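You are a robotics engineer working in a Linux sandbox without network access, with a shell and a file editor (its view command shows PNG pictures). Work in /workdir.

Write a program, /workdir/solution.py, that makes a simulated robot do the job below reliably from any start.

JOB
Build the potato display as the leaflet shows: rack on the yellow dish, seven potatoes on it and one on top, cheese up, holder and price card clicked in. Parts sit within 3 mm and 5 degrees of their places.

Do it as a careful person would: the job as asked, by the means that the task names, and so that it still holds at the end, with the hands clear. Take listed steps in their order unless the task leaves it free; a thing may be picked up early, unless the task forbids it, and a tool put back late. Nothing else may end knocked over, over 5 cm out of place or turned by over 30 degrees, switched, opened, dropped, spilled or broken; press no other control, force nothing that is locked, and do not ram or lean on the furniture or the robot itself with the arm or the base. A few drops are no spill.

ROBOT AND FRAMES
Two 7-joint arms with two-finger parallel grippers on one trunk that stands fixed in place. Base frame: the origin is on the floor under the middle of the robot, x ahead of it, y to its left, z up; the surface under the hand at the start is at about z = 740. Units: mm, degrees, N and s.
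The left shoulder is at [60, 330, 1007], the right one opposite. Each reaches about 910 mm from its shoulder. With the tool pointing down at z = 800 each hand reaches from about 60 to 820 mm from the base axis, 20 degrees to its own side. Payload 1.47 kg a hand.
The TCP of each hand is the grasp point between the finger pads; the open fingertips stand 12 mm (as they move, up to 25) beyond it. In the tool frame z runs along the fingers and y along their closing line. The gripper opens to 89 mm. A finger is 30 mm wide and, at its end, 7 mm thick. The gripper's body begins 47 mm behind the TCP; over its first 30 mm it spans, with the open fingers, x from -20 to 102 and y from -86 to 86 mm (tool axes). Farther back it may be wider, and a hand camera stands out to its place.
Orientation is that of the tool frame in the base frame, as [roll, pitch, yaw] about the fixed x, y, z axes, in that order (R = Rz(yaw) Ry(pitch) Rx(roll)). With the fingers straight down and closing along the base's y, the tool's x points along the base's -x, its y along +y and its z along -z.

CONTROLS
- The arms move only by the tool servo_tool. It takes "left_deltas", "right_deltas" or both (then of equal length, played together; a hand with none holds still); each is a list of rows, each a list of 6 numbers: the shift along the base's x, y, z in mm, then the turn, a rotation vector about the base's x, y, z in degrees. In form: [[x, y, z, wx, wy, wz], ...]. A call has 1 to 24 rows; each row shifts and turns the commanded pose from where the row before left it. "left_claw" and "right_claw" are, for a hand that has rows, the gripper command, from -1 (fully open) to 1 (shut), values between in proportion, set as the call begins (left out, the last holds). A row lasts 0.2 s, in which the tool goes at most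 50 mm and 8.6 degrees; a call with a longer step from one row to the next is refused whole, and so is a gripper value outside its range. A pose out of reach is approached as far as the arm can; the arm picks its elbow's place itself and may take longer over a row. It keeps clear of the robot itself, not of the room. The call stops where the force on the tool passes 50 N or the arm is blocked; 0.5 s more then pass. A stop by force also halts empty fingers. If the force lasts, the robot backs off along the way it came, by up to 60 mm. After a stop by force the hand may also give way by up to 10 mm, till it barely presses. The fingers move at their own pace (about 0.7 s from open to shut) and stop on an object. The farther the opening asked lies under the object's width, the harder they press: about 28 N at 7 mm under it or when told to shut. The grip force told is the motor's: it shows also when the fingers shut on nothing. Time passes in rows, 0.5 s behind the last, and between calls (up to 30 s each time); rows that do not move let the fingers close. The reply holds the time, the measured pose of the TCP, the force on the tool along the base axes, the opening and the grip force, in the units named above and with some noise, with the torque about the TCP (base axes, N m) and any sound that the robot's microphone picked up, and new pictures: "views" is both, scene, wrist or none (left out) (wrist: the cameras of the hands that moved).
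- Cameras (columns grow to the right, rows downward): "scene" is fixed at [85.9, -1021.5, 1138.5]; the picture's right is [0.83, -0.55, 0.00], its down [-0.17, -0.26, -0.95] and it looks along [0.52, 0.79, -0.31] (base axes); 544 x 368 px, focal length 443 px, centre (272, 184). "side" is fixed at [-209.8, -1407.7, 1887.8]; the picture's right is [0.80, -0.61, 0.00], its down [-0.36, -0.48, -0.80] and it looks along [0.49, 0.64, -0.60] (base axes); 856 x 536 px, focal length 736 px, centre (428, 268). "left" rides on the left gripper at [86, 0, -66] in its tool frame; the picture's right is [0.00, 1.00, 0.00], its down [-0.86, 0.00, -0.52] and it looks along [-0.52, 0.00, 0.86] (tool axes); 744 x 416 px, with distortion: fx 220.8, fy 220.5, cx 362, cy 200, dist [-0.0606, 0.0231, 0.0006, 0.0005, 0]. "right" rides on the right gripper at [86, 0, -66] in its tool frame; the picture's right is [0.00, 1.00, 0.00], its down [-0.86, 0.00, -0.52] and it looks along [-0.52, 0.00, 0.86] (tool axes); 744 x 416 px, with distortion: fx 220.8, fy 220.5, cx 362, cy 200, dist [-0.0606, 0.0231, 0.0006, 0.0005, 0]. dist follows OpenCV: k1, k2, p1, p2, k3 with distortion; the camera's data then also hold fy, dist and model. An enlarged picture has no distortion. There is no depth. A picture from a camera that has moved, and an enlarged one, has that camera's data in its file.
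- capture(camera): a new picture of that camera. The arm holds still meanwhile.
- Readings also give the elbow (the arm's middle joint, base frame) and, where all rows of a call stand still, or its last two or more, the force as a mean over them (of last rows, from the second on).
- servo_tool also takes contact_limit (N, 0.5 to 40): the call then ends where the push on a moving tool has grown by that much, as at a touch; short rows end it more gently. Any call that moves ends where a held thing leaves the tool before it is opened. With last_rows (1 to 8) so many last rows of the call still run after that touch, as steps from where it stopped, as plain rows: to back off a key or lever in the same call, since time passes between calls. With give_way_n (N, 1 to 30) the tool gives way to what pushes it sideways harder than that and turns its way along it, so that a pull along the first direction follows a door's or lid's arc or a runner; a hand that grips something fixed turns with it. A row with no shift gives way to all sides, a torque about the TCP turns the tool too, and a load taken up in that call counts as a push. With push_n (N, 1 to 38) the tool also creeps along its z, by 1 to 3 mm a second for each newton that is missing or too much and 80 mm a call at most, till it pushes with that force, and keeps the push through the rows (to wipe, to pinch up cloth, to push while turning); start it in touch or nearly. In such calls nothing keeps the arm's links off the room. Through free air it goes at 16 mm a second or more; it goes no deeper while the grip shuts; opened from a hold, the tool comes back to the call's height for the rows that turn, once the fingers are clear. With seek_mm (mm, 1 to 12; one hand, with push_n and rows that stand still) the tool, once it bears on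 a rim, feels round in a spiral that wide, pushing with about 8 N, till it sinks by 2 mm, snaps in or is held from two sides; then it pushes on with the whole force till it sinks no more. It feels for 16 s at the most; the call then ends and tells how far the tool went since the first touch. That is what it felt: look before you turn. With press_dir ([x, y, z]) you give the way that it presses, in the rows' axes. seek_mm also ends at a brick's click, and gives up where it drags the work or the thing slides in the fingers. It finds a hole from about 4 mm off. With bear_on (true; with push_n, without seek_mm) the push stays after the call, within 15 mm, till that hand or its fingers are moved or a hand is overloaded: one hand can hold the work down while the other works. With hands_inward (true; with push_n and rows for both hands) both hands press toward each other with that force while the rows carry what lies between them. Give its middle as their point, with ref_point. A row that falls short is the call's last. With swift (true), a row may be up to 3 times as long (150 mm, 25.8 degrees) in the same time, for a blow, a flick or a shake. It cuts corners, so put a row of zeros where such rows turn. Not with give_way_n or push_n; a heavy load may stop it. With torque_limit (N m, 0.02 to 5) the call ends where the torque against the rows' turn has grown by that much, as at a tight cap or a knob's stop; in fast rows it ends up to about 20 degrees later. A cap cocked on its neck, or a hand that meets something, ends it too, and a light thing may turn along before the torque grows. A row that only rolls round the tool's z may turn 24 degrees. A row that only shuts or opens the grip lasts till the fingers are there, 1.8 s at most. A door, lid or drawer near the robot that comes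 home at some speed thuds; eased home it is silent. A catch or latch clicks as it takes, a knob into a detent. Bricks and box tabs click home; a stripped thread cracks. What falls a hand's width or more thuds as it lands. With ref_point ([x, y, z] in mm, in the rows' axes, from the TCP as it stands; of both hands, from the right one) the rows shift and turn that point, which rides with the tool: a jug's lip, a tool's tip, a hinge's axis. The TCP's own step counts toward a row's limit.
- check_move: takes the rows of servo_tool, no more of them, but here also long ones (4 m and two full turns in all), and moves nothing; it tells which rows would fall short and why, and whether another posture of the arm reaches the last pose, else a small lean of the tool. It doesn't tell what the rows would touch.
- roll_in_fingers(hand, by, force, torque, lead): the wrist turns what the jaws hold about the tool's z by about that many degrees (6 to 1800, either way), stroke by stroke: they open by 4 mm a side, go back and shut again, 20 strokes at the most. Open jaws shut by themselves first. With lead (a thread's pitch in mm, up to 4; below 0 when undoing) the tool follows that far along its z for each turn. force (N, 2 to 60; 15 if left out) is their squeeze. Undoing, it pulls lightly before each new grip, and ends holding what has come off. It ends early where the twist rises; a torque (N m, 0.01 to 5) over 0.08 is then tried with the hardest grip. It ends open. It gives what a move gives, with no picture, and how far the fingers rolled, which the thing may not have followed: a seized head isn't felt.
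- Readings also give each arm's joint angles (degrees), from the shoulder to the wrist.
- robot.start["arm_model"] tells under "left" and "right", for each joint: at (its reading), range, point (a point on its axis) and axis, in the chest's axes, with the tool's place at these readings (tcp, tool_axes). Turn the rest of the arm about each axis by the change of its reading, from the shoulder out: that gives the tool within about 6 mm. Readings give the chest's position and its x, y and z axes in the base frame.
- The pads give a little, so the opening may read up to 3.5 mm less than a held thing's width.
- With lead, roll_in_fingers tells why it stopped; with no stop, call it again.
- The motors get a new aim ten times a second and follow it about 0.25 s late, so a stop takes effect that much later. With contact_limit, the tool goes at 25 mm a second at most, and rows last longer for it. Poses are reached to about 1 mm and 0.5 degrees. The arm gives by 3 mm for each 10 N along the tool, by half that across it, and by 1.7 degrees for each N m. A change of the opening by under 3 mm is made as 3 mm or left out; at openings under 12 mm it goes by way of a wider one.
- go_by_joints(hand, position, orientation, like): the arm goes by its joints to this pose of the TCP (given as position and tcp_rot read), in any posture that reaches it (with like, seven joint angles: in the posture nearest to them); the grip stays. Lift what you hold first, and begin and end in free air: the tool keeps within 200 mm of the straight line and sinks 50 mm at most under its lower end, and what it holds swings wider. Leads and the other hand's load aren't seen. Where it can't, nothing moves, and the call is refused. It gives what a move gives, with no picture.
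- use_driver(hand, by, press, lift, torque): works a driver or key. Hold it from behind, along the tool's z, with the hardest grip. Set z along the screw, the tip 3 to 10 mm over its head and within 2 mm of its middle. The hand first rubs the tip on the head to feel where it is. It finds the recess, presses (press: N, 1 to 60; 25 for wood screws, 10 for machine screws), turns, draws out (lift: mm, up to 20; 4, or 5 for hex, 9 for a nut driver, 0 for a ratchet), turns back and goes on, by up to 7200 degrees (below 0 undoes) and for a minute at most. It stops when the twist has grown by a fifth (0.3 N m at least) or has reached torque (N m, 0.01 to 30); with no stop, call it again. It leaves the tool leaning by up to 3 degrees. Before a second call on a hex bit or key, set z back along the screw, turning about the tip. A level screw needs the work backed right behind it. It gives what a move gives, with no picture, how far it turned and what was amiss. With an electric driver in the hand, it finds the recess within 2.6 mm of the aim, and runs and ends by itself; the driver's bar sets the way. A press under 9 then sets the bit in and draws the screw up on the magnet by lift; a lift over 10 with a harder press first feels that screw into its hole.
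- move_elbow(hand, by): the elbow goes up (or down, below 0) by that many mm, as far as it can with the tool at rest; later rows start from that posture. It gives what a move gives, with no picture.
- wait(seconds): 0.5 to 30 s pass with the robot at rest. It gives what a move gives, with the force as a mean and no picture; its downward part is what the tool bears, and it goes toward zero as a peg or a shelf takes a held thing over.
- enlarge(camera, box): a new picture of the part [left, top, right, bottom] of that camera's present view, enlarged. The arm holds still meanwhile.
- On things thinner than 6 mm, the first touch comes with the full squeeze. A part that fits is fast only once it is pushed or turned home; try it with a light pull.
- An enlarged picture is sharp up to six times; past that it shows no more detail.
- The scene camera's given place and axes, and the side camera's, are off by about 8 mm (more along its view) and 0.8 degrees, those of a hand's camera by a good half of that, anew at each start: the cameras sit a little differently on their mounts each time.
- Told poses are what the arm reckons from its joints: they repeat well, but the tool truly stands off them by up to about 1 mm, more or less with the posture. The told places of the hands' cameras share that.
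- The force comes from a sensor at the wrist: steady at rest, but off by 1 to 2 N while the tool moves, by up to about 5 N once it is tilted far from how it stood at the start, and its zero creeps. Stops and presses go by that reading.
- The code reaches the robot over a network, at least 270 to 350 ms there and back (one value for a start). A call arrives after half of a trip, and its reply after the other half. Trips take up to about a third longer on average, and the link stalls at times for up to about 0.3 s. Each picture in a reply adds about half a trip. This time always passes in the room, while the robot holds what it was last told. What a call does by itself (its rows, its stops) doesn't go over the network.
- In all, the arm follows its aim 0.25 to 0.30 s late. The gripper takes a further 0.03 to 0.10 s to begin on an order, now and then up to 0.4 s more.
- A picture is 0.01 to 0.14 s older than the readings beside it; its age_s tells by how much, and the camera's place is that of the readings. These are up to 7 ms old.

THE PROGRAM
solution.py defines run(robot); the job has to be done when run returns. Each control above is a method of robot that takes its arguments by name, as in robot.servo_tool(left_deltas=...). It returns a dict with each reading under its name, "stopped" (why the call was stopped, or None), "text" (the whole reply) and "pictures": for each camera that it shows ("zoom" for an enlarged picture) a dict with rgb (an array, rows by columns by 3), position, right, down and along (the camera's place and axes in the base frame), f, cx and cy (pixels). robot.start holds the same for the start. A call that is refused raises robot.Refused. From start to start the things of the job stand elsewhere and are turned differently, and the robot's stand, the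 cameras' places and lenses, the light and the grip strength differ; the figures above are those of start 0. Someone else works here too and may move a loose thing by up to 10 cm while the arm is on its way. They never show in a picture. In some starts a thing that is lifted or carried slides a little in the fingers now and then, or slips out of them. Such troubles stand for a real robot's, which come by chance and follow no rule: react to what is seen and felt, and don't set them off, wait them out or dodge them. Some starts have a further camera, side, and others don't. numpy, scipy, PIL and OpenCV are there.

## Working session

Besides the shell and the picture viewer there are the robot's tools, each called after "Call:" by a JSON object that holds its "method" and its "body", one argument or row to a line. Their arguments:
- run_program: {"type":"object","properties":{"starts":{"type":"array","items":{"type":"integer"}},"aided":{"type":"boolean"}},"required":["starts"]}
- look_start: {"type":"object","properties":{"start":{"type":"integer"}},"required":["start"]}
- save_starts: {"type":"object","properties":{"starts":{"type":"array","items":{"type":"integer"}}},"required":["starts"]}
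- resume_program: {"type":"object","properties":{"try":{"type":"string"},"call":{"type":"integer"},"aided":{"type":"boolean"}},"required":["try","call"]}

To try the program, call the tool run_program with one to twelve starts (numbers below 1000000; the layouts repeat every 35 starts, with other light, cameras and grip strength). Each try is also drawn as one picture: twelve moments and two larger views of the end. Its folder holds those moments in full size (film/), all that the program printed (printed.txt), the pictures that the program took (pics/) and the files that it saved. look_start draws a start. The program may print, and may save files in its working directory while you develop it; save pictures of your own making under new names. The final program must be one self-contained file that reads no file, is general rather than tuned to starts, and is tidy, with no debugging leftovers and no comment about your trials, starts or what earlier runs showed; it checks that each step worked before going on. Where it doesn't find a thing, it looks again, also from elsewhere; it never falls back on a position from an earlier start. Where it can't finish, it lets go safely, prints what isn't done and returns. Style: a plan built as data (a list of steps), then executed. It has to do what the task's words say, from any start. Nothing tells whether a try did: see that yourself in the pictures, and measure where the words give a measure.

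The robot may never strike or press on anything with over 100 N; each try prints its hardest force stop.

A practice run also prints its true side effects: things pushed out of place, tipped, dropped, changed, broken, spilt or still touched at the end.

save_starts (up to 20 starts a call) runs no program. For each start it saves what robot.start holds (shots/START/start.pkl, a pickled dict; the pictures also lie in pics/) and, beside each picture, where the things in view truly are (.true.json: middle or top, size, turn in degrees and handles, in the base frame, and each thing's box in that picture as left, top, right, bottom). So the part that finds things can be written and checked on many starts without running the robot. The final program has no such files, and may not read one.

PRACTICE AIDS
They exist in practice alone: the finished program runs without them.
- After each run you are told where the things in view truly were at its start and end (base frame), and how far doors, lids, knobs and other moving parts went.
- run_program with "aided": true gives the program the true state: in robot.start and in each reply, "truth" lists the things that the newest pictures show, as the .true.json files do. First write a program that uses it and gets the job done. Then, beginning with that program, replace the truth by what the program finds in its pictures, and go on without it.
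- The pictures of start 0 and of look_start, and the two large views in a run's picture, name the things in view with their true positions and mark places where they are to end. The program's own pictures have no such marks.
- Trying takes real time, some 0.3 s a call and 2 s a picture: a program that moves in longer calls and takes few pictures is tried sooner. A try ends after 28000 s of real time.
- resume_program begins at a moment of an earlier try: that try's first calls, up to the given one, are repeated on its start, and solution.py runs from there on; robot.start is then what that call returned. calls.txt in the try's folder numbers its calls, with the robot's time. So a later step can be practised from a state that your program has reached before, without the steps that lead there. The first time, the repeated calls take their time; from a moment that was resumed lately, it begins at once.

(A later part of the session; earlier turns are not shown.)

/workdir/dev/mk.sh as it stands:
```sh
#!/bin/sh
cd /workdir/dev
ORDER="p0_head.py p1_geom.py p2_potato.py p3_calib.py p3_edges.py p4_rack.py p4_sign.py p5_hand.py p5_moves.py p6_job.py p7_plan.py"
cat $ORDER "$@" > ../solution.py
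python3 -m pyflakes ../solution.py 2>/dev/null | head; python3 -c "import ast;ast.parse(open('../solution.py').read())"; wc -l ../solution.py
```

```bash
cd /workdir; sed -n 1,330p dev/p6_job.py
```

```text
# ---------------------------------------------------------------- the job

class Job:
    """What is known of the table, and for each step of the plan a way to do it and a way to check it."""

    def __init__(self, robot):
        self.left, self.right = Hand(robot, 'left'), Hand(robot, 'right')
        self.height = 935
        self.dish = self.rack = self.rack_in_dish = self.block = self.holder = self.found = None
        self.dish_home = self.block_home = self.block_goal = self.table_edge = None
        self.tray, self.rack_trim = None, np.zeros(2)
        self.calibrated, self.begun, self.filled, self.ruled_out = set(), set(), set(), []
        self.attempt = 0

    def close_enough(self, pose, place, shift, angle):
        """Whether a part sits on its place; the bounds widen a little with each attempt."""
        slack = 1 + 0.2 * min(self.attempt, 4)
        return pose is not None and apart(pose, place) < shift * slack and angle_between(pose, place) < angle * slack

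    def park(self, hand):
        if apart(hand.aim, PARKING[hand.name]) > 5:
            hand.travel(PARKING[hand.name], self.height, width=None if hand.holds else OPEN)
        if hand.twist > 35 and not hand.holds:
            hand.straighten()

    def make_ready(self, hand):
        """Gets the other hand out of the way, and this arm out of a twisted posture."""
        self.park(self.left if hand is self.right else self.right)
        if hand.twist > 70 and not hand.holds:
            self.park(hand)

    # ---- looking for things

    def candidates(self, known, spot, farthest):
        """Where a thing was last seen, and then where wide pictures from several viewpoints suggest that it is."""
        if known is not None:
            yield known
        for eye, tilt in VIEWPOINTS:
            self.make_ready(self.right)
            self.right.travel(self.right.eye_at(eye, 0, tilt), self.height)
            yield from [pose for pose in spot(self.right.picture()) if 330 < pose[0, 3] < farthest][:2]

    def overhead(self, pose, height, half):
        self.make_ready(self.right)
        self.right.travel(self.right.eye_over(pose[:3, 3], height), self.height)
        return self.right.close_up(pose[:3, 3], half)

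    def find_dish(self):
        """Measures the dish from above and returns the picture."""
        for guess in self.candidates(self.dish, spot_dish, 820):
            for _ in range(3):
                view = self.overhead(guess, 310, 165)
                dish = see_dish(view, guess)
                if dish is None:
                    break
                if apart(dish, guess) < 12:
                    self.dish = dish
                    return view
                guess = dish
        raise Trouble('the dish is not to be seen')

    def find_rack_on_dish(self):
        view, rack = self.find_dish(), None
        if self.rack_in_dish is not None:
            rack = see_rack(view, nearby(self.dish @ self.rack_in_dish, x=(4, 2), y=(4, 2)), count_cells=False)
        if rack is None:
            rack = see_rack(view, nearby(self.dish @ RACK_SEAT, x=(12, 2), y=(12, 2), yaw=(6, 1.5)))
        if rack is None or rack[2, 3] < RIM_Z - 15:
            return None
        self.rack, self.rack_in_dish = rack, inv(self.dish) @ rack
        return rack

    def confirm_rack(self, view, free=AXES, model=RACK):
        rack = see_rack(view, nearby(self.rack, x=(4, 2), y=(4, 2)), free, False, model)
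        need(rack is not None and apart(rack, self.rack) < 3 and angle_between(rack, self.rack) < 2.5, 'the rack is not where it was')
        self.rack = rack

    def find_loose_rack(self):
        """The rack on the table or, if it has been taken up before, askew on the dish."""
        for height in (RACK_Z, RIM_Z + 4) if 'rack' in self.begun else (RACK_Z,):
            for guess in self.candidates(None, lambda view: spot_rack(view, height), 820):
                rack = see_lying_rack(self.overhead(guess, 330, 185), guess)
                if rack is not None:
                    self.table_edge = self.table_edge or rack[1, 3] - 140
                    return rack
        raise Trouble('the rack is not to be seen')

    def find_block(self):
        """Measures the block from above and returns the picture."""
        for guess in self.candidates(self.block, spot_block, 990):
            self.make_ready(self.right)
            self.right.travel(self.right.eye_at(apply(guess, (0, -120, 360)), 0, 30), self.height)
            view = self.right.close_up(shifted(guess, z=35)[:3, 3], 135)
            block = see_block(view, guess)
            if block is not None:
                self.block = block
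                return view
        raise Trouble('the block is not to be seen')

    def potato_near(self, hand, guess, radius=30):
        return see_potato(hand.close_up(guess[:3, 3], radius + 20), any_way_round(guess), radius)[0]

    def fallen_potato(self, blob):
        """Looks at a yellow thing from all round for the cheese of a potato that lies on its side."""
        hand = min(self.left, self.right, key=lambda hand: hand.stretch(blob @ tool((0, 0, 0), 0)))
        self.make_ready(hand)
        for facing in hand.bearing(blob) + np.array([150, 90, 30, -30, -90, -150]):
            pose = hand.easiest([hand.eye_on(blob[:3, 3], 270, facing, tilt) for tilt in (-8, 0, 10)], REACH)
            if hand.stretch(pose) < REACH + 10:
                hand.travel(pose, pose[2, 3])
                potato = see_potato(hand.close_up(blob[:3, 3] - (0, 0, 15), 50), on_its_side(blob, facing), 25)[0]
                if potato is not None:
                    return potato
        self.ruled_out.append(blob)
        return None

    def spare_among(self, hand, blobs, wanted):
        """The potatoes among the wanted yellow things, upright ones first, each with what stands round it."""
        def crowd(blob):
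            return [other for other in blobs if other is not blob and apart(other, blob) < 80]

        doubtful = []
        for blob in sorted(wanted, key=lambda blob: (len(crowd(blob)), norm(blob[:3, 3] - self.right.shoulder))):
            potato = self.potato_near(hand, blob)
            if potato is None:
                doubtful.append(blob)
            elif potato[2, 3] < blob[2, 3] + 45:
                others = [other for other in blobs if other is not blob and apart(other, blob) >= 80]
                for other in crowd(blob):
                    seen = self.potato_near(hand, other)
                    others += [other, other @ level(0, 0, 0, 90)] if seen is None else [seen]
                yield potato, others
        for blob in doubtful:
            if all(apart(blob, other) > 20 for other in self.ruled_out):
                potato = self.fallen_potato(blob)
                if potato is not None:
                    yield potato, [other for other in blobs if other is not blob]

    def loose_potatoes(self):
        """Potatoes beside the dish, from one viewpoint after another."""
        for hand, eye, tilt in [(self.left, eye, 31) for eye in LOOKOUTS] + [(self.right, *view) for view in VIEWPOINTS]:
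            self.make_ready(hand)
            hand.travel(hand.eye_at(eye, 0, tilt), self.height)
            blobs = [pose for pose in spot_potatoes(hand.picture(), POTATO_Z)
                     if 300 < pose[0, 3] < 790 and norm(pose[:2, 3] - eye[:2]) < 380 and not self.behind_dish(pose, eye)]
            if self.tray is None:
                self.tray = find_tray(blobs)
            if self.tray is not None:
                yield from self.spare_among(hand, blobs, [blob for blob in blobs if blob[1, 3] < self.tray[1, 3] + 220])
        self.ruled_out = []

    def behind_dish(self, blob, eye):
        """Whether the line of sight to a yellow thing meets the dish or what lies on it."""
        if self.dish is None:
            return False
        part = (RIM_Z + 45 - blob[2, 3]) / (eye[2] - blob[2, 3])
        return beyond_rim(self.dish, line(blob[:3, 3], blob[:3, 3] + part * (eye - blob[:3, 3]), 4)).min() < 5

    def stray_potatoes(self, name):
        """Potatoes on the rack that fill no place, beginning with one that has just missed its own."""
        seated = [self.place(other) for other in self.filled]
        if self.found is not None:
            yield self.found, seated
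        blobs = [blob for blob in spot_potatoes(self.find_dish(), self.place('middle')[2, 3])
                 if beyond_rim(self.dish, blob[:3, 3]) < 0 and all(apart(blob, place) > 30 for place in seated)]
        for potato, others in self.spare_among(self.right, blobs, blobs):
            yield potato, others + seated

    # ---- the cameras

    def camera_known(self, name):
        return name in self.calibrated

    def calibrate(self, name):
        """Finds how a hand's camera sits on its mount by looking at one potato from five sides."""
        potato = need(next((potato for potato, _ in self.loose_potatoes() if tilt_of(potato) < 10), None), 'no potato is to be seen')
        hand = self.left if name == 'left' else self.right
        self.make_ready(hand)
        potato, sightings = upright(potato, POTATO_Z), []
        for facing, tilt, distance, side in CALIBRATION_VIEWS:
            pose = hand.eye_on(potato[:3, 3], distance, hand.bearing(potato) / 2 + facing, tilt) @ level(0, side, 0)
            if hand.stretch(pose) < REACH:
                hand.travel(pose, 900 if sightings else self.height)
                view = hand.close_up(potato[:3, 3], 55)
                seen, points, pixels = see_potato(view, any_way_round(potato), 35)
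                if seen is not None:
                    potato = upright(seen, POTATO_Z)
                    sightings.append((view, points, pixels))
        need(len(sightings) >= 4, 'the potato was not seen from enough sides')
        mount, _, misfit = solve_mount(sightings, potato)
        need(misfit < 0.3, 'the pictures of the potato disagree')
        hand.mount = mount
        self.calibrated.add(name)

    # ---- the dish and the rack

    def card_tilts(self, rack):
        """The tilts of the hand with which it can bring the card to the holder of a rack."""
        seat = shifted(card_seat(rack), z=22)
        return [tilt for tilt in (25, 35, 45, 55) if self.right.stretch(card_grip(seat, tilt)) <= REACH + 3]

    def within_reach(self, dish):
        rack = dish @ RACK_SEAT
        hovers = [rack @ tool((x, y, z + 40), 0) for x, y, z in PLACES.values()]
        return bool(self.card_tilts(rack)) and all(self.right.stretch(hover) <= REACH + 8 for hover in hovers)

    def dish_in_reach(self):
        self.find_dish()
        return self.within_reach(self.dish)

    def draw_dish(self):
        """Hooks two fingertips into the dish and draws it toward the robot."""
        hand, dish = self.right, self.dish
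        self.dish_home = dish if self.dish_home is None else self.dish_home
        way = next((way for way in range(0, 200, 2) if self.within_reach(dish @ level(0, 3 - way, 0))), None)
        hook = dish @ tool((0, -90, -14), 90)
        hand.travel(shifted(hook, z=45), self.height, width=50)
        need(hand.push(hook, 5, 8), 'the fingers met the dish on their way in')
        need(hand.push(dish @ tool((0, -HOOK_REACH - need(way, 'the dish is too far off'), -14), 90), 5, 25), 'the dish sticks')
        self.dish = dish @ level(0, -way, 0)
        hand.go(self.dish @ tool((0, -90, -14), 90), step=10)
        hand.rise(self.height, width=OPEN)

    def rack_sits(self):
        self.found = self.find_rack_on_dish() if 'rack' in self.begun else None
        return self.close_enough(self.found, self.dish @ RACK_SEAT, 1.0, 1.0) and self.found[2, 3] < self.dish[2, 3] + 6.5

    def choose_tab(self, rack, seat):
        """The tab and the side to hold the rack by, so that the arm is at ease at both ends of the way."""
        def strain(choice):
            grips = [shifted(tab_grip(pose, *choice), z=40) for pose in (rack, seat)]
            return sum(max(0, self.right.stretch(grip) - 600) * 3 + 0.05 * self.right.stretch(grip)
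                       + max(0, self.right.wrist_turn(grip) - 130) for grip in grips)

        return sorted(itertools.product((1, -1), (1, -1)), key=strain)[self.attempt // 3 % 2]

    def set_rack(self):
        """Sets the rack on the dish; after a near miss the aim is trimmed by most of that miss."""
        hand, seat, self.rack_in_dish = self.right, self.dish @ RACK_SEAT, None
        if self.found is not None and apart(self.found, seat) < 3:
            self.rack_trim += 0.8 * (seat - self.found)[:2, 3]
        seat = shifted(seat, *self.rack_trim)
        if not hand.holds:
            rack = self.find_loose_rack() if self.found is None else self.found
            grip = tab_grip(rack, *self.choose_tab(rack, seat))
            hand.travel(shifted(grip, z=40), self.height, width=30)
            again = see_rack(hand.picture(), nearby(rack, x=(4, 2), y=(4, 2)), FLAT, count_cells=False)
            need(again is not None and apart(again, rack) < 3, 'the rack is not where it was')
            need(hand.push(grip, 5, 8), 'the fingers met the rack on their way down')
            hand.take(rack, 0.8, 3.5, 'rack')
            self.begun.add('rack')
        centre = hand.load[:3, 3]
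        near = apart(hand.source, seat) < 30 and angle_between(hand.source, seat) < 10
        height = hand.carrying_to(seat)[2, 3] + 32 if near else self.height
        hand.rise(height, step=20)
        hand.go(hand.under(hand.carrying_to(seat), height), step=30, spin=7, pivot=centre)
        hand.go(shifted(hand.carrying_to(seat), z=32), step=15, pivot=centre)
        for rise in (12, 3):
            view = hand.picture()
            need(dish_still_at(view, self.dish), 'the dish is not where it was')
            hand.seen_holding(see_rack(view, hand.slid((6, 1.5), (10, 1.25)), count_cells=False), 'rack')
            hand.settle(shifted(hand.carrying_to(seat), z=rise))
        hand.push(shifted(hand.carrying_to(seat), z=-1.5), 1, 6)
        hand.let_go(14)
        hand.rise(self.height, step=20)
        hand.let_go(OPEN)

    # ---- the potatoes

    def place(self, name):
        return upright(self.rack) @ level(*PLACES[name])

    def potato_sits(self, name):
        self.found = None
        self.filled.discard(name)
        if name in self.begun and not self.right.holds:
            need(self.find_rack_on_dish(), 'the rack is not seen on the dish')
            potato = self.potato_near(self.right, self.place(name))
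            if potato is not None and (name != 'top' or potato[2, 3] > self.place(name)[2, 3] - 15):
                self.found = potato
        if self.close_enough(self.found, self.place(name), 1.5, 2.5):
            self.filled.add(name)
        return name in self.filled

    def room_for(self, hand, pose, width, others):
        """Whether a hand reaches a pose from above and keeps clear of potatoes, dish, leaflet and pouches there."""
        plumb, half = tool(pose[:3, 3], facing_of(pose)), width / 2
        fingers = apply(plumb, [(x, side * (half + out), 0) for x in (-15, 0, 15) for side in (-1, 1) for out in (0, 9)])
        knuckles = apply(plumb, [(x, side * (half + 25), 0) for x in (-15, 15) for side in (-1, 1)])
        camera = apply(pose, [(102, y, -47) for y in (-25, 25)])
        ahead, aside = (camera - self.tray[:3, 3])[:, :2].T
        beside_dish = pose[2, 3] < RIM_Z
        return (hand.stretch(shifted(pose, z=45)) < REACH + (-15 if beside_dish else 10) and hand.wrist_turn(pose) < 160
                and clear_of(others, fingers)
                and not (beside_dish and (beyond_rim(self.dish, np.r_[knuckles, camera]).min() < 2 or aside.max() > 215
                                          or (ahead - 0.35 * (camera[:, 2] - 827)).max() > 180)))

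    def take_potato(self, potato, grip):
        hand, hold = grip.hand, tool((0, 0, 0), grip.spin, grip.tilt)
        self.make_ready(hand)
        hand.travel(shifted(stance(potato) @ hold, z=45), self.height, width=grip.width)
        if grip.spin == 0 or tilt_of(potato) < 40:
            seen = self.potato_near(hand, potato, 22)
            need(seen is not None and apart(seen, potato) < 10, 'the potato is not where it was')
            potato = seen
        hand.settle(shifted(stance(potato) @ hold, z=25))
        need(hand.push(stance(potato) @ hold, 5, 6), 'the fingers met something on their way down')
        hand.take(potato, 47, grip.width - 7, 'potato')

    def move_aside(self, hand, others):
        """Sets the potato in a hand down, as upright as may be, where there is room and the right hand reaches."""
        def release(spot, facing):
            return min((tool(spot, facing, tilt) for tilt in range(-10, 46, 5)), key=lambda pose: tilt_of(pose @ hand.load))

        spots = [apply(self.tray, (x, y, POTATO_GRIP[2])) for x, y in FREE_SPOTS]
        spots = [spot for spot in spots if all(norm(spot[:2] - other[:2, 3]) > 82 for other in others)
                 and beyond_rim(self.dish, spot) > 75 and self.right.stretch(tool(spot + (0, 0, 45), 0)) < REACH - 20]
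        facings = [0, 30, -30, 60, -60, 90, -90]
        if tilt_of(hand.source) < 40:
            facings = facing_of(hand.aim) - wrap(yaw_of(hand.source), 180) + np.array([0, 180, 90, -90])
        poses = (release(spot, facing) for spot in spots for facing in facings)
        width = min(OPEN, hand.load_width + 12)
        pose = need(next((pose for pose in poses if self.room_for(hand, pose, width, others)), None), 'there is no free spot')
        hand.travel(shifted(pose, z=10), 860 if hand.source[2, 3] < RIM_Z and apart(pose, hand.aim) < 260 else self.height, step=30)
        hand.push(shifted(pose, z=-12), 2, 3)
        hand.let_go(width)
        hand.go(shifted(hand.aim, z=45), step=15)
```

```bash
cd /workdir; sed -n 330,640p dev/p6_job.py
```

```text
    def fetch_potato(self, name):
        """Takes a potato across its width in the right hand; one that cannot be taken so is first moved aside."""
        for _ in range(5):
            strays = self.stray_potatoes(name) if name in self.begun else []
            choices = ((potato, others, grip) for potato, others in itertools.chain(strays, self.loose_potatoes())
                       for grip in potato_grips(potato, self.left, self.right)
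                       if self.room_for(grip.hand, stance(potato) @ tool((0, 0, 0), grip.spin, grip.tilt), grip.width, others))
            potato, others, grip = need(next(choices, None), 'no potato is to be had')
            self.found = None
            self.take_potato(potato, grip)
            if grip.hand is self.right and grip.spin % 180 == 0 and grip.tilt == 0 and tilt_of(potato) < 15:
                return
            self.move_aside(grip.hand, others)
        raise Trouble('no potato comes to lie where the right hand can take it')

    def set_potato(self, name):
        hand = self.right
        if not hand.holds:
            self.fetch_potato(name)
        self.begun.add(name)
        hand.travel(shifted(hand.carrying_to(self.place(name)), z=45), self.height - 20, step=30)
        need(hand.holds, 'the potato has left the fingers')
        self.confirm_rack(hand.picture())
        expected = hand.pose @ hand.load
        hand.seen_holding(see_potato(hand.close_up(expected[:3, 3], 38), leaning(expected), 14)[0], 'potato')
        hand.settle(shifted(hand.carrying_to(self.place(name)), z=4))
        hand.push(shifted(hand.carrying_to(self.place(name)), z=-1.5), 1.5, 3)
        hand.let_go(62)
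        hand.go(shifted(hand.aim, z=45), step=15)

    # ---- the block

    def card_tilt(self, card):
        """The tilt that serves best for taking a card and for setting it in, and how far it stretches the arm to take it."""
        return min((self.right.stretch(shifted(card_grip(card, tilt), z=50)), tilt) for tilt in self.card_tilts(self.rack) or [55])[::-1]

    def handy(self, block, margin=0):
        holder = shifted(stem_grip(block @ HOLDER_STAND, 30), z=50)
        return max(self.card_tilt(block @ CARD_STAND)[1], self.right.stretch(holder)) <= REACH - margin

    def block_in_reach(self):
        self.found = self.find_block()
        return self.handy(self.block, 0 if self.block_home is None else -4)

    def take_holder(self, view, tilt):
        hand = self.right
        holder = need(see_standing(view, self.block @ HOLDER_STAND, holder_model), 'the holder is not seen in the block')
        grip = stem_grip(holder, tilt)
        hand.travel(holder @ level(0, -32, 12) @ inv(holder) @ grip, self.height, width=44)
        guesses = nearby(holder, x=(9, 1.5), y=(9, 1.5))
        view = hand.picture()
        seen = see_outline([(view, holder_model(view, holder, 26), lightness)], guesses, FLAT, least=0.4)
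        need(seen is not None and apart(seen, holder) < 6, 'the holder is not where it was')
        need(hand.push(grip, 5, 8), 'the fingers met something on their way to the holder')
        hand.take(holder, 9, 14, 'holder')

    def leave_holder(self):
        hand = self.right
        away = upright(hand.aim @ hand.load)[:3, :3] @ (0, -28, 14)
        hand.let_go(36)
        hand.go(shifted(hand.aim, *away), step=10)
        hand.rise(self.height, step=25)
        hand.let_go(OPEN)

    def display(self):
        """Balls that cover what stands up from the rack."""
        potatoes = [(x, y, z - 18, 32) for x, y, z in map(PLACES.get, self.filled)]
        balls = np.array(RACK_BALLS + potatoes + (SIGN_BALLS if 'holder' in self.begun else []))
        return np.c_[apply(self.rack, balls[:, :3]), balls[:, 3]]

    def draw_block(self):
        """Draws the block nearer by the holder's stem, in two pulls where the first needs a flat hand."""
        hand, block, display = self.right, self.block, self.display()
        edge = min(self.table_edge, apply(block, BLOCK_ENDS)[:, 1].min())
        grip = inv(block) @ hand.easiest([stem_grip(block @ HOLDER_STAND, tilt) for tilt in (30, 45, 60)], REACH - 10)

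        def room_at(pose):
            return min(beyond_rim(self.dish, apply(pose, BLOCK_AND_HAND[:, :3])).min(),
                       apply(pose, BLOCK_ENDS)[:, 1].min() - edge + 40,
                       hand.clearance(pose @ level(0, -28, 0) @ grip, display) + 15)

        goals = (plan_draw(block, lambda pose: self.handy(pose, margin), room_at) for margin in (24, 10))
        way = arc(block, need(next((goal for goal in goals if goal is not None), None), 'there is no room to draw the block'), 8)
        if tilt_of(grip) < 145:
            near = [hand.stretch(stem_grip(pose @ HOLDER_STAND, 30)) < 590 for pose in way] + [True]
            way = way[:near.index(True) + 1]
        self.take_holder(self.found, 180 - tilt_of(grip))
        self.block_home = block if self.block_home is None else self.block_home
        grip = inv(block) @ hand.aim
        moved = hand.follow([pose @ grip for pose in way], contact_limit=15)
        self.block = upright(hand.aim @ inv(grip), BLOCK_Z)
        self.leave_holder()
        need(moved, 'the block sticks')

    def shove(self, way, width):
        """Pushes a thing with two fingertips that bear on its near side."""
        hand = self.right
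        hand.travel(shifted(way[0], z=45), self.height, width=width)
        need(hand.push(way[0], 5, 6), 'the fingers met something on their way down')
        hand.follow(way[1:], contact_limit=30)
        hand.go(shifted(hand.aim, *turn('z', facing_of(hand.aim)) @ (-15, 0, 10)), step=10)
        hand.rise(self.height, width=OPEN)

    def block_back(self):
        if self.block_home is None:
            return True
        self.find_block()
        return apart(self.block, self.block_home) < 35 + 2 * self.attempt and angle_between(self.block, self.block_home) < 20

    def return_block(self):
        """Shoves the block as near to its home as lets the hand stay well clear of the display."""
        def way_to(home):
            return plan_shove(self.right, self.block, home, (0, -40, -6), (10, 20, 30, 40, 50))

        def cost(home):
            room = min(self.right.clearance(pose, self.display()) for pose in way_to(home))
            return apart(home, self.block_home) + angle_between(home, self.block_home) + 4 * max(0, 45 - room)

        home = min(nearby(self.block_home, x=(18, 18), y=(18, 18), yaw=(12, 6)), key=cost)
        self.shove(way_to(home), OPEN)
        self.block = home

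    def dish_back(self):
        return self.dish_home is None or (self.find_dish() and apart(self.dish, self.dish_home) < 35)

    def return_dish(self):
        self.shove(plan_shove(self.right, self.dish, self.dish_home, (0, -DISH_HALF - 16, -6), (30,)), 60)
        self.dish = self.dish_home

    # ---- the holder and the card

    def click_in(self, line_up, depth, force, name):
        """Lines what is held up over its mouth by the cameras, and pushes it home."""
        hand = self.right
        for attempt in range(4):
            goal = hand.carrying_to(line_up(depth))
            hand.push(shifted(goal, z=-5), 1.5, force)
            if attempt > 0 and hand.pose[2, 3] > goal[2, 3] + 4 and hand.holds:
                hand.send([[0] * 6] * 2, push_n=force, seek_mm=4, press_dir=[0, 0, -1])
                hand.aim = hand.pose
            if 'snap' in hand.reply['text']:
                return
            need(hand.holds, f'the {name} has left the fingers')
            hand.go(shifted(hand.aim, z=goal[2, 3] + depth + 9 - hand.aim[2, 3]), step=5)
        raise Trouble(f'the {name} does not click in')

    def holder_seat(self):
        return upright(self.rack) @ HOLDER_SEAT

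    def holder_sits(self):
        if 'holder' not in self.begun or self.right.holds:
            return False
        need(self.find_rack_on_dish(), 'the rack is not seen on the dish')
        seat = self.holder_seat()
        guesses = nearby(seat, x=(4, 2), y=(8, 2), z=(12, 3))
        for height in (170, 240):
            view = self.overhead(seat @ level(0, 0, 125), height, 60)
            self.holder = see_outline([(view, bar_model(view, seat, BAR[1][2]), blackness)], guesses, ('x', 'y', 'z', 'yaw'))
            if self.holder is not None:
                break
        return self.close_enough(self.holder, seat, 4, 4) and self.holder[2, 3] < seat[2, 3] + 3

    def line_up_holder(self, depth):
        """Measures the holder in the fingers where its grey tip shows against a potato, and brings it over the socket."""
        hand = self.right
        for _ in range(3):
            hand.go(hand.carrying_to(self.place('back right') @ level(0, 6, 18)), step=15)
            expected = hand.pose @ hand.load
            wide, close = hand.picture(), hand.close_up(expected[:3, 3], 30)
            looks = [(wide, bar_model(wide, expected), blackness), (close, tip_model(close, expected), greyness)]
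            hand.seen_holding(see_outline(looks, hand.slid((6, 1.5), (10, 1)), AXES, least=0.4), 'holder')
            hand.go(shifted(hand.carrying_to(self.holder_seat()), z=58), step=15)
            hand.settle(shifted(hand.carrying_to(self.holder_seat()), z=depth + 6))
            wide, expected = hand.picture(), hand.pose @ hand.load
            self.confirm_rack(wide, FLAT, RACK_REAR)
            again = see_outline([(wide, bar_model(wide, expected), blackness)], hand.slid((6, 1.5), (0, 1)), AXES[:3], least=0.4)
            if again is not None and norm(again[:3, 3] - expected[:3, 3]) < 1:
                return self.holder_seat()
            hand.go(shifted(hand.aim, z=28), step=15)
        raise Trouble('the holder keeps sliding in the fingers')

    def set_holder(self):
        hand = self.right
        if not hand.holds:
            need(self.find_rack_on_dish(), 'the rack is not seen on the dish')
            self.take_holder(self.find_block(), 30)
            hand.go(shifted(hand.aim, z=35), step=8)
        self.begun.add('holder')
        hand.travel(shifted(hand.carrying_to(self.place('back right')), z=25), 985, step=30)
        self.click_in(self.line_up_holder, SOCKET[2], 16, 'holder')
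        self.height = 990
        self.leave_holder()

    def watch_sign(self):
        """A picture of the holder's bar and the card from the left hand."""
        bar = apply(self.holder, (0, 0, 150))
        toward = self.left.bearing(self.holder) + 12
        eyes = [self.left.eye_at(bar - turn('z', toward) @ (back, 0, -130), toward + 188, -15) for back in range(280, 540, 20)]
        pose = self.left.easiest(eyes, REACH - 30)
        if apart(self.left.aim, pose) > 10:
            self.left.travel(pose, self.height)
        return self.left.close_up(bar, 75)

    def bar_in(self, view, free):
        look = view, holder_model(view, self.holder, 95), lightness
        return need(see_outline([look], nearby(self.holder, x=(6, 1.5), z=(6, 1.5)), free, least=0.4),
                    'the holder is not where it was')

    def line_up_card(self, depth):
        """Measures the card against the bar in one picture, so that what the left arm is off drops out."""
        hand, seat = self.right, self.holder @ CARD_SEAT
        for _ in range(4):
            hand.pause()
            view, expected = self.watch_sign(), hand.pose @ hand.load
            bar = self.bar_in(view, ('x', 'z', 'pitch'))
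            edges = card_model(view, expected, 0)
            card = see_outline([(view, edges[edges[:, 2] < 55], lightness)], hand.slid((8, 2), (12, 1.5)), ('x', 'z', 'pitch'))
            hand.seen_holding(None if card is None else self.holder @ inv(bar) @ card, 'card')
            hover = shifted(hand.carrying_to(seat), z=depth + 15)
            lined_up = apart(hand.pose @ hand.load, seat) < 0.6 and angle_between(hand.pose, hover) < 0.8
            hand.settle(hover)
            if lined_up:
                break
        return seat

    def card_sits(self):
        if 'card' not in self.begun or self.right.holds:
            return False
        view = self.watch_sign()
        seat = self.bar_in(view, ('x', 'z', 'pitch')) @ CARD_SEAT
        card = see_outline([(view, card_model(view, seat, 14), lightness)], nearby(seat, x=(4, 2), z=(12, 2)), ('x', 'z', 'pitch'))
        self.found = card
        return self.close_enough(card, seat, 2.5, 3) and card[2, 3] < seat[2, 3] + 2

    def set_card(self):
        hand = self.right
        if not hand.holds:
            view = self.find_block()
            card = need(see_standing(view, self.block @ CARD_STAND, card_model), 'the card is not seen in the block')
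            grip = card_grip(card, self.card_tilt(card)[0])
            hand.travel(shifted(grip, z=35), self.height, width=24)
            view = hand.picture()
            edges = block_model(view, self.block)
            block = see_outline([(view, edges[edges[:, 0] < 0], woodiness)], nearby(self.block, x=(9, 3), y=(9, 3)), FLAT, 3, 0.3)
            need(block is not None and apart(block, self.block) < 8, 'the block is not where it was')
            hand.settle(shifted(grip, z=25))
            need(hand.push(grip, 5, 4), 'the fingers met the card on their way down')
            hand.take(card, 0.8, 3.5, 'card')
            hand.go(shifted(hand.aim, z=45), step=8)
        self.begun.add('card')
        above = shifted(self.holder @ CARD_SEAT, z=30)
        if apart(hand.aim @ hand.load, above) > 60:
            beside = hand.easiest([hand.carrying_to(above @ level(130, -back, 0)) for back in range(0, 121, 30)], REACH - 10)
            hand.rise(beside[2, 3], step=25)
            hand.go(beside, step=30)
        hand.go(hand.carrying_to(above), step=20)
        self.click_in(self.line_up_card, BAR[1][2] - CARD_SEAT[2, 3], 10, 'card')
        self.height = 1045
        hand.let_go(30)
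        hand.go(shifted(hand.aim, *self.holder[:3, :3] @ (50, -5, 40)), step=15)
        hand.let_go(OPEN)

    # ---- ending a step

    def hands_clear(self):
        return all(not hand.holds and apart(hand.aim, PARKING[hand.name]) < 5 for hand in (self.left, self.right))

    def clear_hands(self):
        self.recover()
        self.park(self.left)
        self.park(self.right)

    def recover(self, for_good=False):
        """Puts what is held back where it was taken, and raises both hands."""
        for hand in (self.left, self.right):
            hand.pause()
            hand.aim = hand.pose
            if hand.holds:
                source = hand.carrying_to(hand.source)
                hand.travel(shifted(source, z=40), self.height)
                hand.push(shifted(source, z=-1), 3, 5)
                if for_good or hand.pose[2, 3] < source[2, 3] + 5:
                    hand.let_go(hand.load_width + 14)
            elif hand.load is not None or hand.read('width') < 10:
                hand.let_go(hand.read('width') + 20)
            if hand.aim[2, 3] < self.height:
                hand.go(hand.aim @ level(0, 0, -30), step=10)
                hand.rise(self.height)
            if not hand.holds:
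                hand.let_go(OPEN)
```

```bash
cd /workdir; cat dev/dbg.py; cat dev/res.sh; cat runs/021_start53/log.txt | cut -c1-220 | tail -80
```

```text
# ======== debugging hooks
import json as _json, functools as _ft, traceback as _tb, time as _time
from PIL import Image as _Image
np.set_printoptions(suppress=True, linewidth=200, precision=1)
TAG = ['x']
_count = [0]
TRUTH = {}
_log = open('log.txt', 'w'); _trace = open('trace.txt', 'w')
def log(*a):
    print(*a, file=_log, flush=True)


class Spy:
    def __init__(self, robot):
        self.__dict__['r'] = robot
        self.__dict__['hands'] = {}
        self.__dict__['n'] = [0]

    def __getattr__(self, k):
        v = getattr(self.r, k)
        if not callable(v) or k == 'Refused':
            return v

        def call(**kw):
            out = v(**kw)
            self.n[0] += 1
            TRUTH['clock'], TRUTH['n'] = out.get('clock', TRUTH.get('clock')), self.n[0]
            if out.get('truth'):
                TRUTH['last'] = out['truth']
            for name, p in (out.get('pictures') or {}).items():
                cam = kw.get('camera', name)
                _count[0] += 1
                f = '%03d_%s_%s%s' % (_count[0], TAG[-1], cam[0], 'z' if name == 'zoom' else 'w')
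                TRUTH['pic'] = f
                _Image.fromarray(p['rgb']).save(f + '.png', compress_level=1)
                d = {a: (b.tolist() if hasattr(b, 'tolist') else b) for a, b in p.items() if a != 'rgb'}
                d['truth'] = out.get('truth')
                for n, h in self.hands.items():
                    d['h_' + n] = dict(tcp=h.read('position'), rot=h.read('tcp_rot'), width=h.read('width'), mount=h.mount.tolist(), load=None if h.load is None else h.load.tolist())
                d['cam'] = cam
                d['job'] = {a: getattr(JOB[0], a).tolist() for a in ('dish', 'rack', 'block', 'holder') if getattr(JOB[0], a, None) is not None}
                _json.dump(d, open(f + '.json', 'w'))
            if k == 'go_by_joints':
                log('    joints #%d %.0fs' % (self.n[0], out['clock']), kw['hand'], np.round(out[kw['hand'] + '_joint angles']).astype(int).tolist(), out[kw['hand'] + '_position'], out['stopped'])
            if k == 'servo_tool':
                n = 'left' if 'left_deltas' in kw else 'right'
                print(self.n[0], '%.0f' % out['clock'], TAG[-1], n[0], len(kw[n + '_deltas']), out[n + '_position'], out[n + '_tcp_rot'], 'F', out[n + '_contact_force'], 'w', out[n + '_width'], np.round(out[n + '_joint angles']).astype(int).tolist(), out['stopped'] and out['stopped'][:60], file=_trace, flush=True)
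                notes = [l for l in out['text'].split('\n') if 'joints allow' not in l and not ('force on the tool changed' in l and TAG[-1] in ('setpotato', 'setrack', 'moveaside')) and not l.startswith(('left_', 'right_', 'chest', 'clock'))]
                n = 'left' if 'left_deltas' in kw else 'right'
                q = np.round(out[n + '_joint angles']).astype(int).tolist()
                if abs(q[4]) > 140 or abs(q[6]) > 172:
                    if TRUTH.get('q') != q: notes.append('WRIST')
                    TRUTH['q'] = q
                if notes:
                    log('    ! #%d %s %.0fs %s' % (self.n[0], TAG[-1], out['clock'], n[0]), out[n + '_position'], out[n + '_contact_force'], out[n + '_width'], q, ' | '.join(notes)[:170])
            return out
        return call


def true(name, near=None):
    T = [t for t in TRUTH.get('last', []) if t['name'] == name]
    if near is not None:
        T.sort(key=lambda t: norm(np.array(t['centre']) - near[:3] + (0, 0, 20)))
    return T[0] if T else None


def brief(t):
    return '' if t is None else 'T(%d %d %d yaw %d tilt %d)' % (*t['centre'], t['yaw'], t['tilt'])


def show(P):
    return 'None' if P is None else '(%.1f %.1f %.1f yaw %.1f tilt %.1f)' % (*P[:3, 3], yaw_of(P), tilt_of(P))


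def six(M):
    return np.round(np.r_[M[:3, 3], Rotation.from_matrix(M[:3, :3]).as_rotvec(degrees=True)], 1).tolist()


def _tagged(name, f):
    @_ft.wraps(f)
    def g(*a, **k):
        TAG.append(name)
        try:
            return f(*a, **k)
        finally:
            TAG.pop()
    return g


for _n in ('find_dish', 'find_loose_rack', 'find_block', 'fetch_potato', 'fallen_potato', 'move_aside', 'take_potato', 'take_holder', 'line_up_holder', 'line_up_card', 'recover', 'click_in'):
    setattr(Job, _n, _tagged(_n.replace('_', ''), getattr(Job, _n)))


def _told(name, thing):
    f = globals()[name]
    def g(*a, **k):
        DEBUG['share'] = -1
        r = f(*a, **k)
        P = r[0] if isinstance(r, tuple) else r
        extra = (0 if r[1] is None else len(r[1])) if isinstance(r, tuple) else '%.2f' % DEBUG['share']
        if name == 'see_outline' and TAG[-1] in ('finddish', 'findblock'): return r
        log('   ', TRUTH.get('pic'), name, show(P), extra, brief(true(thing, None if P is None else P[:3, 3])) if thing else '')
        return r
    globals()[name] = g


for _n, _t in (('see_potato', 'cheese potato'), ('see_dish', 'square yellow dish'), ('see_rack', 'potato rack'), ('see_block', 'slotted block'), ('see_outline', None)):
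    _told(_n, _t)

_tp = Job.take_potato
def _take(self, potato, grip):
    log('    GRIP', show(potato), grip.hand.name, grip[1:])
    return _tp(self, potato, grip)
Job.take_potato = _take

_sm = solve_mount
def solve_mount(*a):
    r = _sm(*a); log('    mount', six(r[0]), show(r[1]), '%.2f' % r[2]); return r

_sh = Hand.seen_holding
def _seen(self, pose, name):
    before = self.load
    _sh(self, pose, name)
    log('    in hand', name, six(inv(before) @ self.load))
Hand.seen_holding = _seen

_ce = Job.close_enough
def _close(self, pose, place, *a):
    r = _ce(self, pose, place, *a)
    if pose is not None: log('    OFF', TAG[-1], six(inv(place) @ pose), r)
    return r
Job.close_enough = _close

_need = need
def need(value, complaint):
    try:
        return _need(value, complaint)
    except Trouble:
        log('  TROUBLE #%d' % TRUTH.get('n', 0), TAG, complaint)
        raise

JOB = [None]
DROPS = []      # (name, condition(hand, pose), extra twist): practice drops, in order
_take2, _follow = Hand.take, Hand.follow
def _take3(self, thing, least, most, name):
    _take2(self, thing, least, most, name); self.what = name
Hand.take = _take3
def _follow2(self, poses, **o):
    if DROPS and self.load is not None and getattr(self, 'what', None) == DROPS[0][0]:
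        for k, p in enumerate(poses):
            if DROPS[0][1](self, p @ self.load):
                d = DROPS.pop(0); w = self.load_width
                _follow(self, poses[:k + 1], **o)
                if len(d) > 2: _follow(self, self.path(self.aim @ self.load @ twist(d[2]) @ inv(self.load), 20, 8, (0, 0, 0)))
                log('  DROP', d[0], show(self.aim @ self.load))
                self.send([[0] * 6] * 2, width=min(OPEN, w + 25)); self.send([[0, 0, 10, 0, 0, 0]] * 3); self.send([[0] * 6], width=max(0, w - 14))
                self.aim = self.pose
                return False
    return _follow(self, poses, **o)
Hand.follow = _follow2
def lifted(h): return lambda hand, p: p[2, 3] - hand.source[2, 3] >= h
def carried(d): return lambda hand, p: apart(p, hand.source) >= d
_init = Job.__init__
def _new(self, robot):
    _init(self, robot); JOB[0] = self; robot.hands.update(left=self.left, right=self.right)
Job.__init__ = _new


def _step(s):
    def act(*a):
        log('ACT', s.name, '#%d %.0fs' % (TRUTH.get('n', 0), TRUTH.get('clock', 0)), 'R', np.round(JOB[0].right.read('joint angles')).astype(int).tolist(), np.round(JOB[0].right.read('elbow')).astype(int).tolist())
        return s.action(*a)
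    def check(*a):
        r = s.check(*a)
        if r: log('DONE', s.name, '#%d %.0fs' % (TRUTH.get('n', 0), TRUTH.get('clock', 0)))
        return r
    return s._replace(check=_tagged(s.check.__name__.replace('_', ''), check), action=_tagged(s.action.__name__.replace('_', ''), act))
PLAN = [_step(s) for s in PLAN]

import pickle as _pk, base64 as _b64, copy as _cp
RESUME = None; EXTRA = {}; KEEP = 99
_co = carry_out
def carry_out(job, step, troubles):
    k = ALL.index(step)
    st = {a: b for a, b in job.__dict__.items() if a not in ('left', 'right') and not isinstance(b, View)}
    for n in ('left', 'right'):
        h = getattr(job, n)
        st[n] = {a: b for a, b in h.__dict__.items() if a not in ('robot', 'reply', 'lens')}
        st[n]['lens'] = {a: b for a, b in h.lens.__dict__.items() if a != 'rgb'}
        st[n]['reply'] = {a: b for a, b in h.reply.items() if a not in ('pictures', 'truth')}
    _pk.dump((k, st), open('state_%02d_call%d.pkl' % (k, TRUTH.get('n', 0)), 'wb'))
    return _co(job, step, troubles)
ALL = list(PLAN)

def _restored(self, robot):
    k, st = _pk.loads(_b64.b64decode(RESUME))
    for n in ('left', 'right'):
        h = Hand.__new__(Hand); h.__dict__.update(st[n]); h.robot = robot
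        h.lens = View.__new__(View); h.lens.__dict__.update(st[n]['lens']); h.lens.rgb = np.zeros((416, 744, 3))
        st[n] = h
    self.__dict__.update(st); self.__dict__.update(EXTRA); JOB[0] = self; robot.hands.update(left=self.left, right=self.right)

_run = run
def run(robot):
    t = _time.time()
    if RESUME:
        Job.__init__ = _restored
        del PLAN[:_pk.loads(_b64.b64decode(RESUME))[0]]
        del PLAN[KEEP:]
    try:
        _run(Spy(robot))
    except Exception:
        log(_tb.format_exc()); print('CRASH', _tb.format_exc()[-300:])
    log('real %.0f s' % (_time.time() - t))
def once(n, f): return lambda hand, p: len(JOB[0].filled) >= n and f(hand, p)
#!/bin/sh
# res.sh RUN STEP : debug build that resumes from a saved state
cd /workdir/dev; f=$(ls ../runs/$1/state_$2_*.pkl); echo $f
./mk.sh dbg.py; echo "RESUME = '$(base64 -w0 $f)'" >> ../solution.py
    038_fetchpotato_lz see_potato (551.6 95.2 784.2 yaw -175.9 tilt 0.0) 39 T(552 98 764 yaw -176 tilt 0)
    GRIP (551.6 95.2 784.2 yaw -175.9 tilt 0.0) right (180, 0, 65)
    039_takepotato_rz see_potato (551.2 96.4 784.3 yaw -175.8 tilt 0.1) 36 T(552 98 764 yaw -176 tilt 0)
  DROP potato (551.3 96.4 874.6 yaw -175.9 tilt 17.8)
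  TROUBLE #186 ['x', 'setpotato'] the right hand was stopped
    040_finddish_rz see_dish (596.3 -291.9 810.9 yaw -93.3 tilt 0.0) 0.89 T(597 -293 776 yaw 177 tilt 0)
    040_finddish_rz see_rack (596.2 -291.6 815.0 yaw -93.5 tilt 0.3) 0.93 T(597 -292 820 yaw -94 tilt 0)
    041_potatosits_rz see_potato None 0 T(459 -38 765 yaw 158 tilt 73)
ACT back left potato on the rack #198 496s R [8, 14, -5, 86, 1, 81, 4] [178, -317, 1280]
    042_finddish_rz see_dish (596.4 -292.0 810.9 yaw -93.3 tilt 0.0) 0.90 T(597 -293 776 yaw 177 tilt 0)
    044_fetchpotato_lz see_potato None 0 T(459 -38 765 yaw 158 tilt 73)
    045_fetchpotato_lz see_potato (453.2 96.6 783.8 yaw 0.1 tilt 0.3) 39 T(452 96 764 yaw 0 tilt 0)
    GRIP (453.2 96.6 783.8 yaw 0.1 tilt 0.3) right (0, 0, 65)
    046_takepotato_rz see_potato (452.7 97.9 784.4 yaw 0.2 tilt 0.1) 37 T(452 96 764 yaw 0 tilt 0)
    047_setpotato_rw see_rack (596.2 -292.3 814.4 yaw -93.5 tilt 0.0) 0.92 T(597 -292 820 yaw -94 tilt 0)
    048_setpotato_rz see_potato (668.6 -248.4 900.6 yaw -93.7 tilt 0.2) 34 T(667 -248 880 yaw -94 tilt 0)
    in hand potato [0.2, -0.2, 0.2, 0.2, 0.1, -0.1]
    049_finddish_rz see_dish (596.3 -292.0 810.6 yaw -93.3 tilt 0.0) 0.87 T(597 -293 776 yaw 177 tilt 0)
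    049_finddish_rz see_rack (596.2 -291.7 814.6 yaw -93.5 tilt 0.3) 0.92 T(597 -292 820 yaw -94 tilt 0)
    050_potatosits_rz see_potato (669.6 -247.8 855.1 yaw -93.5 tilt 0.3) 39 T(668 -248 835 yaw -94 tilt 0)
    OFF potatosits [-0.3, 0.6, -0.0, -0.2, -0.2, -0.0] True
DONE back left potato on the rack #244 562s
ACT right potato on the rack #244 562s R [-2, 13, 7, 86, -2, 80, 5] [178, -328, 1280]
    052_fetchpotato_lz see_potato None 0 T(459 -38 765 yaw 158 tilt 73)
    053_fetchpotato_lz see_potato None 0 T(459 -38 765 yaw 158 tilt 73)
    054_fetchpotato_lz see_potato (648.5 7.4 784.5 yaw 177.1 tilt 0.2) 37 T(649 10 764 yaw 177 tilt 0)
    GRIP (648.5 7.4 784.5 yaw 177.1 tilt 0.2) right (0, 0, 65)
    055_takepotato_rz see_potato (647.5 8.8 784.4 yaw 177.2 tilt 0.2) 36 T(649 10 764 yaw 177 tilt 0)
    ! #269 setpotato 599s r [647.5, 10.7, 870.3] [0.4, 0.8, -0.6] 52.4 [26, 69, 16, 24, -12, 95, -145] right hand out of reach, approached as far as the arm can: row 2 (row 2: the arm is stretched; short by 0.0 mm and 5.
  DROP potato (648.4 8.7 874.5 yaw 177.0 tilt 20.9)
    ! #271 setpotato 602s r [645.4, 9.9, 879.1] [0.6, 0.9, 0.5] 77.2 [25, 68, 17, 25, -12, 96, -145] right hand out of reach, approached as far as the arm can: row 2 (row 2: the arm is stretched; short by 10.0 mm and 0.0
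  TROUBLE #272 ['x', 'setpotato'] the right hand was stopped
    ! #277 recover 609s r [645.2, 8.4, 881.5] [0.8, 0.8, 0.6] 58.0 [26, 67, 15, 26, -10, 96, -145] right hand out of reach, approached as far as the arm can: row 1 (row 1: the arm is stretched; short by 8.0 mm and 0.0 de
    ! #280 recover 613s r [645.3, 8.9, 884.7] [0.6, 0.4, 0.5] 58.4 [26, 67, 15, 25, -10, 96, -145] right hand out of reach, approached as far as the arm can: row 1 (row 1: the arm is stretched; short by 6.0 mm and 0.0 de
    ! #283 recover 616s r [644.9, 8.3, 888.4] [0.5, 0.7, 0.7] 58.4 [26, 67, 15, 25, -10, 97, -145] right hand out of reach, approached as far as the arm can: row 1 (row 1: the arm is stretched; short by 6.0 mm and 0.0 de
    056_finddish_rz see_dish (596.2 -291.9 810.7 yaw -93.3 tilt 0.0) 0.88 T(597 -293 776 yaw 177 tilt 0)
    056_finddish_rz see_rack (596.2 -291.6 814.7 yaw -93.5 tilt 0.3) 0.89 T(597 -292 820 yaw -94 tilt 0)
    057_potatosits_rz see_potato None 0 T(459 -38 765 yaw 158 tilt 73)
ACT right potato on the rack #291 628s R [12, 13, -9, 87, 2, 80, 3] [176, -314, 1281]
    058_finddish_rz see_dish (596.2 -291.9 810.7 yaw -93.3 tilt 0.0) 0.89 T(597 -293 776 yaw 177 tilt 0)
    060_fetchpotato_lz see_potato None 0 T(459 -38 765 yaw 158 tilt 73)
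    061_fetchpotato_lz see_potato (549.9 8.9 784.1 yaw -4.8 tilt 1.2) 23 T(549 8 764 yaw -5 tilt 0)
    GRIP (549.9 8.9 784.1 yaw -4.8 tilt 1.2) right (0, 0, 65)
    062_takepotato_rz see_potato (549.4 10.4 784.3 yaw -4.8 tilt 0.2) 37 T(549 8 764 yaw -5 tilt 0)
    063_setpotato_rw see_rack (596.4 -292.8 815.0 yaw -93.3 tilt 0.3) 0.85 T(597 -292 820 yaw -94 tilt 0)
    064_setpotato_rz see_potato (591.6 -367.8 899.7 yaw -93.4 tilt 0.1) 35 T(590 -367 879 yaw -93 tilt 0)
    in hand potato [0.6, -0.1, 0.3, -0.0, 0.1, -0.1]
    065_finddish_rz see_dish (596.2 -292.0 810.7 yaw -93.3 tilt 0.0) 0.92 T(597 -293 776 yaw 177 tilt 0)
    065_finddish_rz see_rack (596.2 -291.6 814.7 yaw -93.5 tilt 0.4) 0.87 T(597 -292 820 yaw -94 tilt 0)
    066_potatosits_rz see_potato (591.8 -369.1 854.9 yaw -93.4 tilt 0.1) 39 T(591 -369 835 yaw -93 tilt 0)
    OFF potatosits [0.6, 0.3, -0.2, -0.0, -0.1, 0.1] True
DONE right potato on the rack #337 692s
ACT middle potato on the rack #337 692s R [5, 13, -1, 86, 0, 80, 4] [177, -321, 1280]
    068_fetchpotato_lz see_potato None 0 T(459 -38 765 yaw 158 tilt 73)
    069_fetchpotato_lz see_potato (560.5 132.1 781.8 yaw -162.3 tilt 41.5) 37 T(563 121 765 yaw -164 tilt 41)
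    GRIP (560.5 132.1 781.8 yaw -162.3 tilt 41.5) right (0, 10, 86)
    070_takepotato_rz see_potato (559.7 133.3 782.0 yaw -162.3 tilt 40.8) 37 T(563 121 765 yaw -164 tilt 41)
  DROP potato (559.8 132.5 843.2 yaw -161.2 tilt 66.0)
  TROUBLE #363 ['x', 'setpotato', 'fetchpotato', 'moveaside'] the right hand was stopped
ACT middle potato on the rack #370 741s R [48, 70, 2, 18, -15, 99, -56] [256, -111, 1057]
    ! #372 fetchpotato 743s r [552.6, 108.0, 909.9] [0.4, 0.1, 0.3] 88.8 [47, 81, 2, -5, -14, 111, -54] right hand out of reach, approached as far as the arm can: row 1 (row 1: joint 4 at its end (1 is at the shoulder); 
    ! #375 fetchpotato 746s r [553.0, 106.3, 911.2] [-0.1, 0.3, 0.3] 88.8 [46, 80, 2, -4, -14, 111, -54] right hand out of reach, approached as far as the arm can: row 1 (row 1: joint 4 at its end (1 is at the shoulder);
    ! #378 fetchpotato 750s r [552.7, 104.4, 912.8] [0.2, 0.4, 0.3] 88.8 [46, 80, 2, -4, -14, 111, -54] right hand out of reach, approached as far as the arm can: row 1 (row 1: joint 4 at its end (1 is at the shoulder); 
ACT middle potato on the rack #385 758s R [46, 72, 3, 7, -14, 109, -52] [262, -116, 1048]
    ! #386 fetchpotato 760s r [548.4, 93.3, 946.9] [0.1, 0.3, 0.1] 88.8 [45, 76, 3, -3, -14, 114, -51] right hand out of reach, approached as far as the arm can: row 1 (row 1: joint 4 at its end (1 is at the shoulder); s
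    ! #389 fetchpotato 763s r [548.9, 91.0, 948.5] [0.3, 0.4, 0.2] 88.8 [45, 76, 3, -3, -14, 115, -51] right hand out of reach, approached as far as the arm can: row 1 (row 1: joint 4 at its end (1 is at the shoulder); s
    ! #392 fetchpotato 766s r [549.0, 88.0, 949.1] [0.2, 0.3, 0.3] 88.8 [45, 77, 3, -4, -14, 115, -50] right hand out of reach, approached as far as the arm can: row 1 (row 1: joint 4 at its end (1 is at the shoulder); s
ACT middle potato on the rack #398 773s R [45, 77, 3, -4, -14, 115, -50] [268, -118, 1024]
    ! #399 fetchpotato 774s r [549.1, 86.8, 950.5] [0.3, 0.2, 0.6] 88.8 [45, 77, 3, -4, -14, 115, -50] right hand out of reach, approached as far as the arm can: row 1 (row 1: joint 4 at its end (1 is at the shoulder); s
    ! #402 fetchpotato 777s r [548.7, 84.7, 951.3] [0.0, 0.2, 0.2] 88.8 [45, 76, 3, -3, -13, 116, -50] right hand out of reach, approached as far as the arm can: row 1 (row 1: joint 4 at its end (1 is at the shoulder); s
    ! #405 fetchpotato 781s r [549.9, 82.4, 952.2] [0.1, 0.3, 0.4] 88.8 [44, 76, 3, -3, -13, 116, -50] right hand out of reach, approached as far as the arm can: row 1 (row 1: joint 4 at its end (1 is at the shoulder); s
ACT middle potato on the rack #411 788s R [44, 76, 3, -3, -13, 116, -50] [270, -120, 1029]
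    ! #412 fetchpotato 789s r [549.1, 80.2, 953.3] [0.2, 0.4, 0.2] 88.8 [44, 76, 3, -4, -13, 116, -49] right hand out of reach, approached as far as the arm can: row 1 (row 1: joint 4 at its end (1 is at the shoulder); s
    ! #415 fetchpotato 792s r [549.5, 79.1, 954.7] [0.0, 0.5, 0.4] 88.8 [44, 76, 3, -4, -13, 116, -49] right hand out of reach, approached as far as the arm can: row 1 (row 1: joint 4 at its end (1 is at the shoulder); s
    ! #418 fetchpotato 795s r [550.0, 76.7, 955.6] [0.3, 0.4, 0.5] 88.8 [44, 76, 3, -4, -13, 117, -48] right hand out of reach, approached as far as the arm can: row 1 (row 1: joint 4 at its end (1 is at the shoulder); s
ACT middle potato on the rack #424 802s R [44, 76, 3, -4, -13, 117, -48] [272, -123, 1029]
    ! #425 fetchpotato 803s r [550.5, 73.6, 956.6] [0.2, 0.6, 0.4] 88.8 [44, 76, 3, -4, -13, 117, -48] right hand out of reach, approached as far as the arm can: row 1 (row 1: joint 4 at its end (1 is at the shoulder); s
    ! #428 fetchpotato 806s r [550.6, 71.8, 957.9] [0.5, 0.3, 0.3] 88.8 [43, 75, 3, -3, -13, 117, -48] right hand out of reach, approached as far as the arm can: row 1 (row 1: joint 4 at its end (1 is at the shoulder); s
    ! #431 fetchpotato 810s r [550.9, 69.2, 958.9] [0.2, 0.7, 0.7] 88.8 [43, 75, 6, -4, -16, 118, -48] right hand out of reach, approached as far as the arm can: row 1 (row 1: joint 4 at its end (1 is at the shoulder); s
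real 245 s
```

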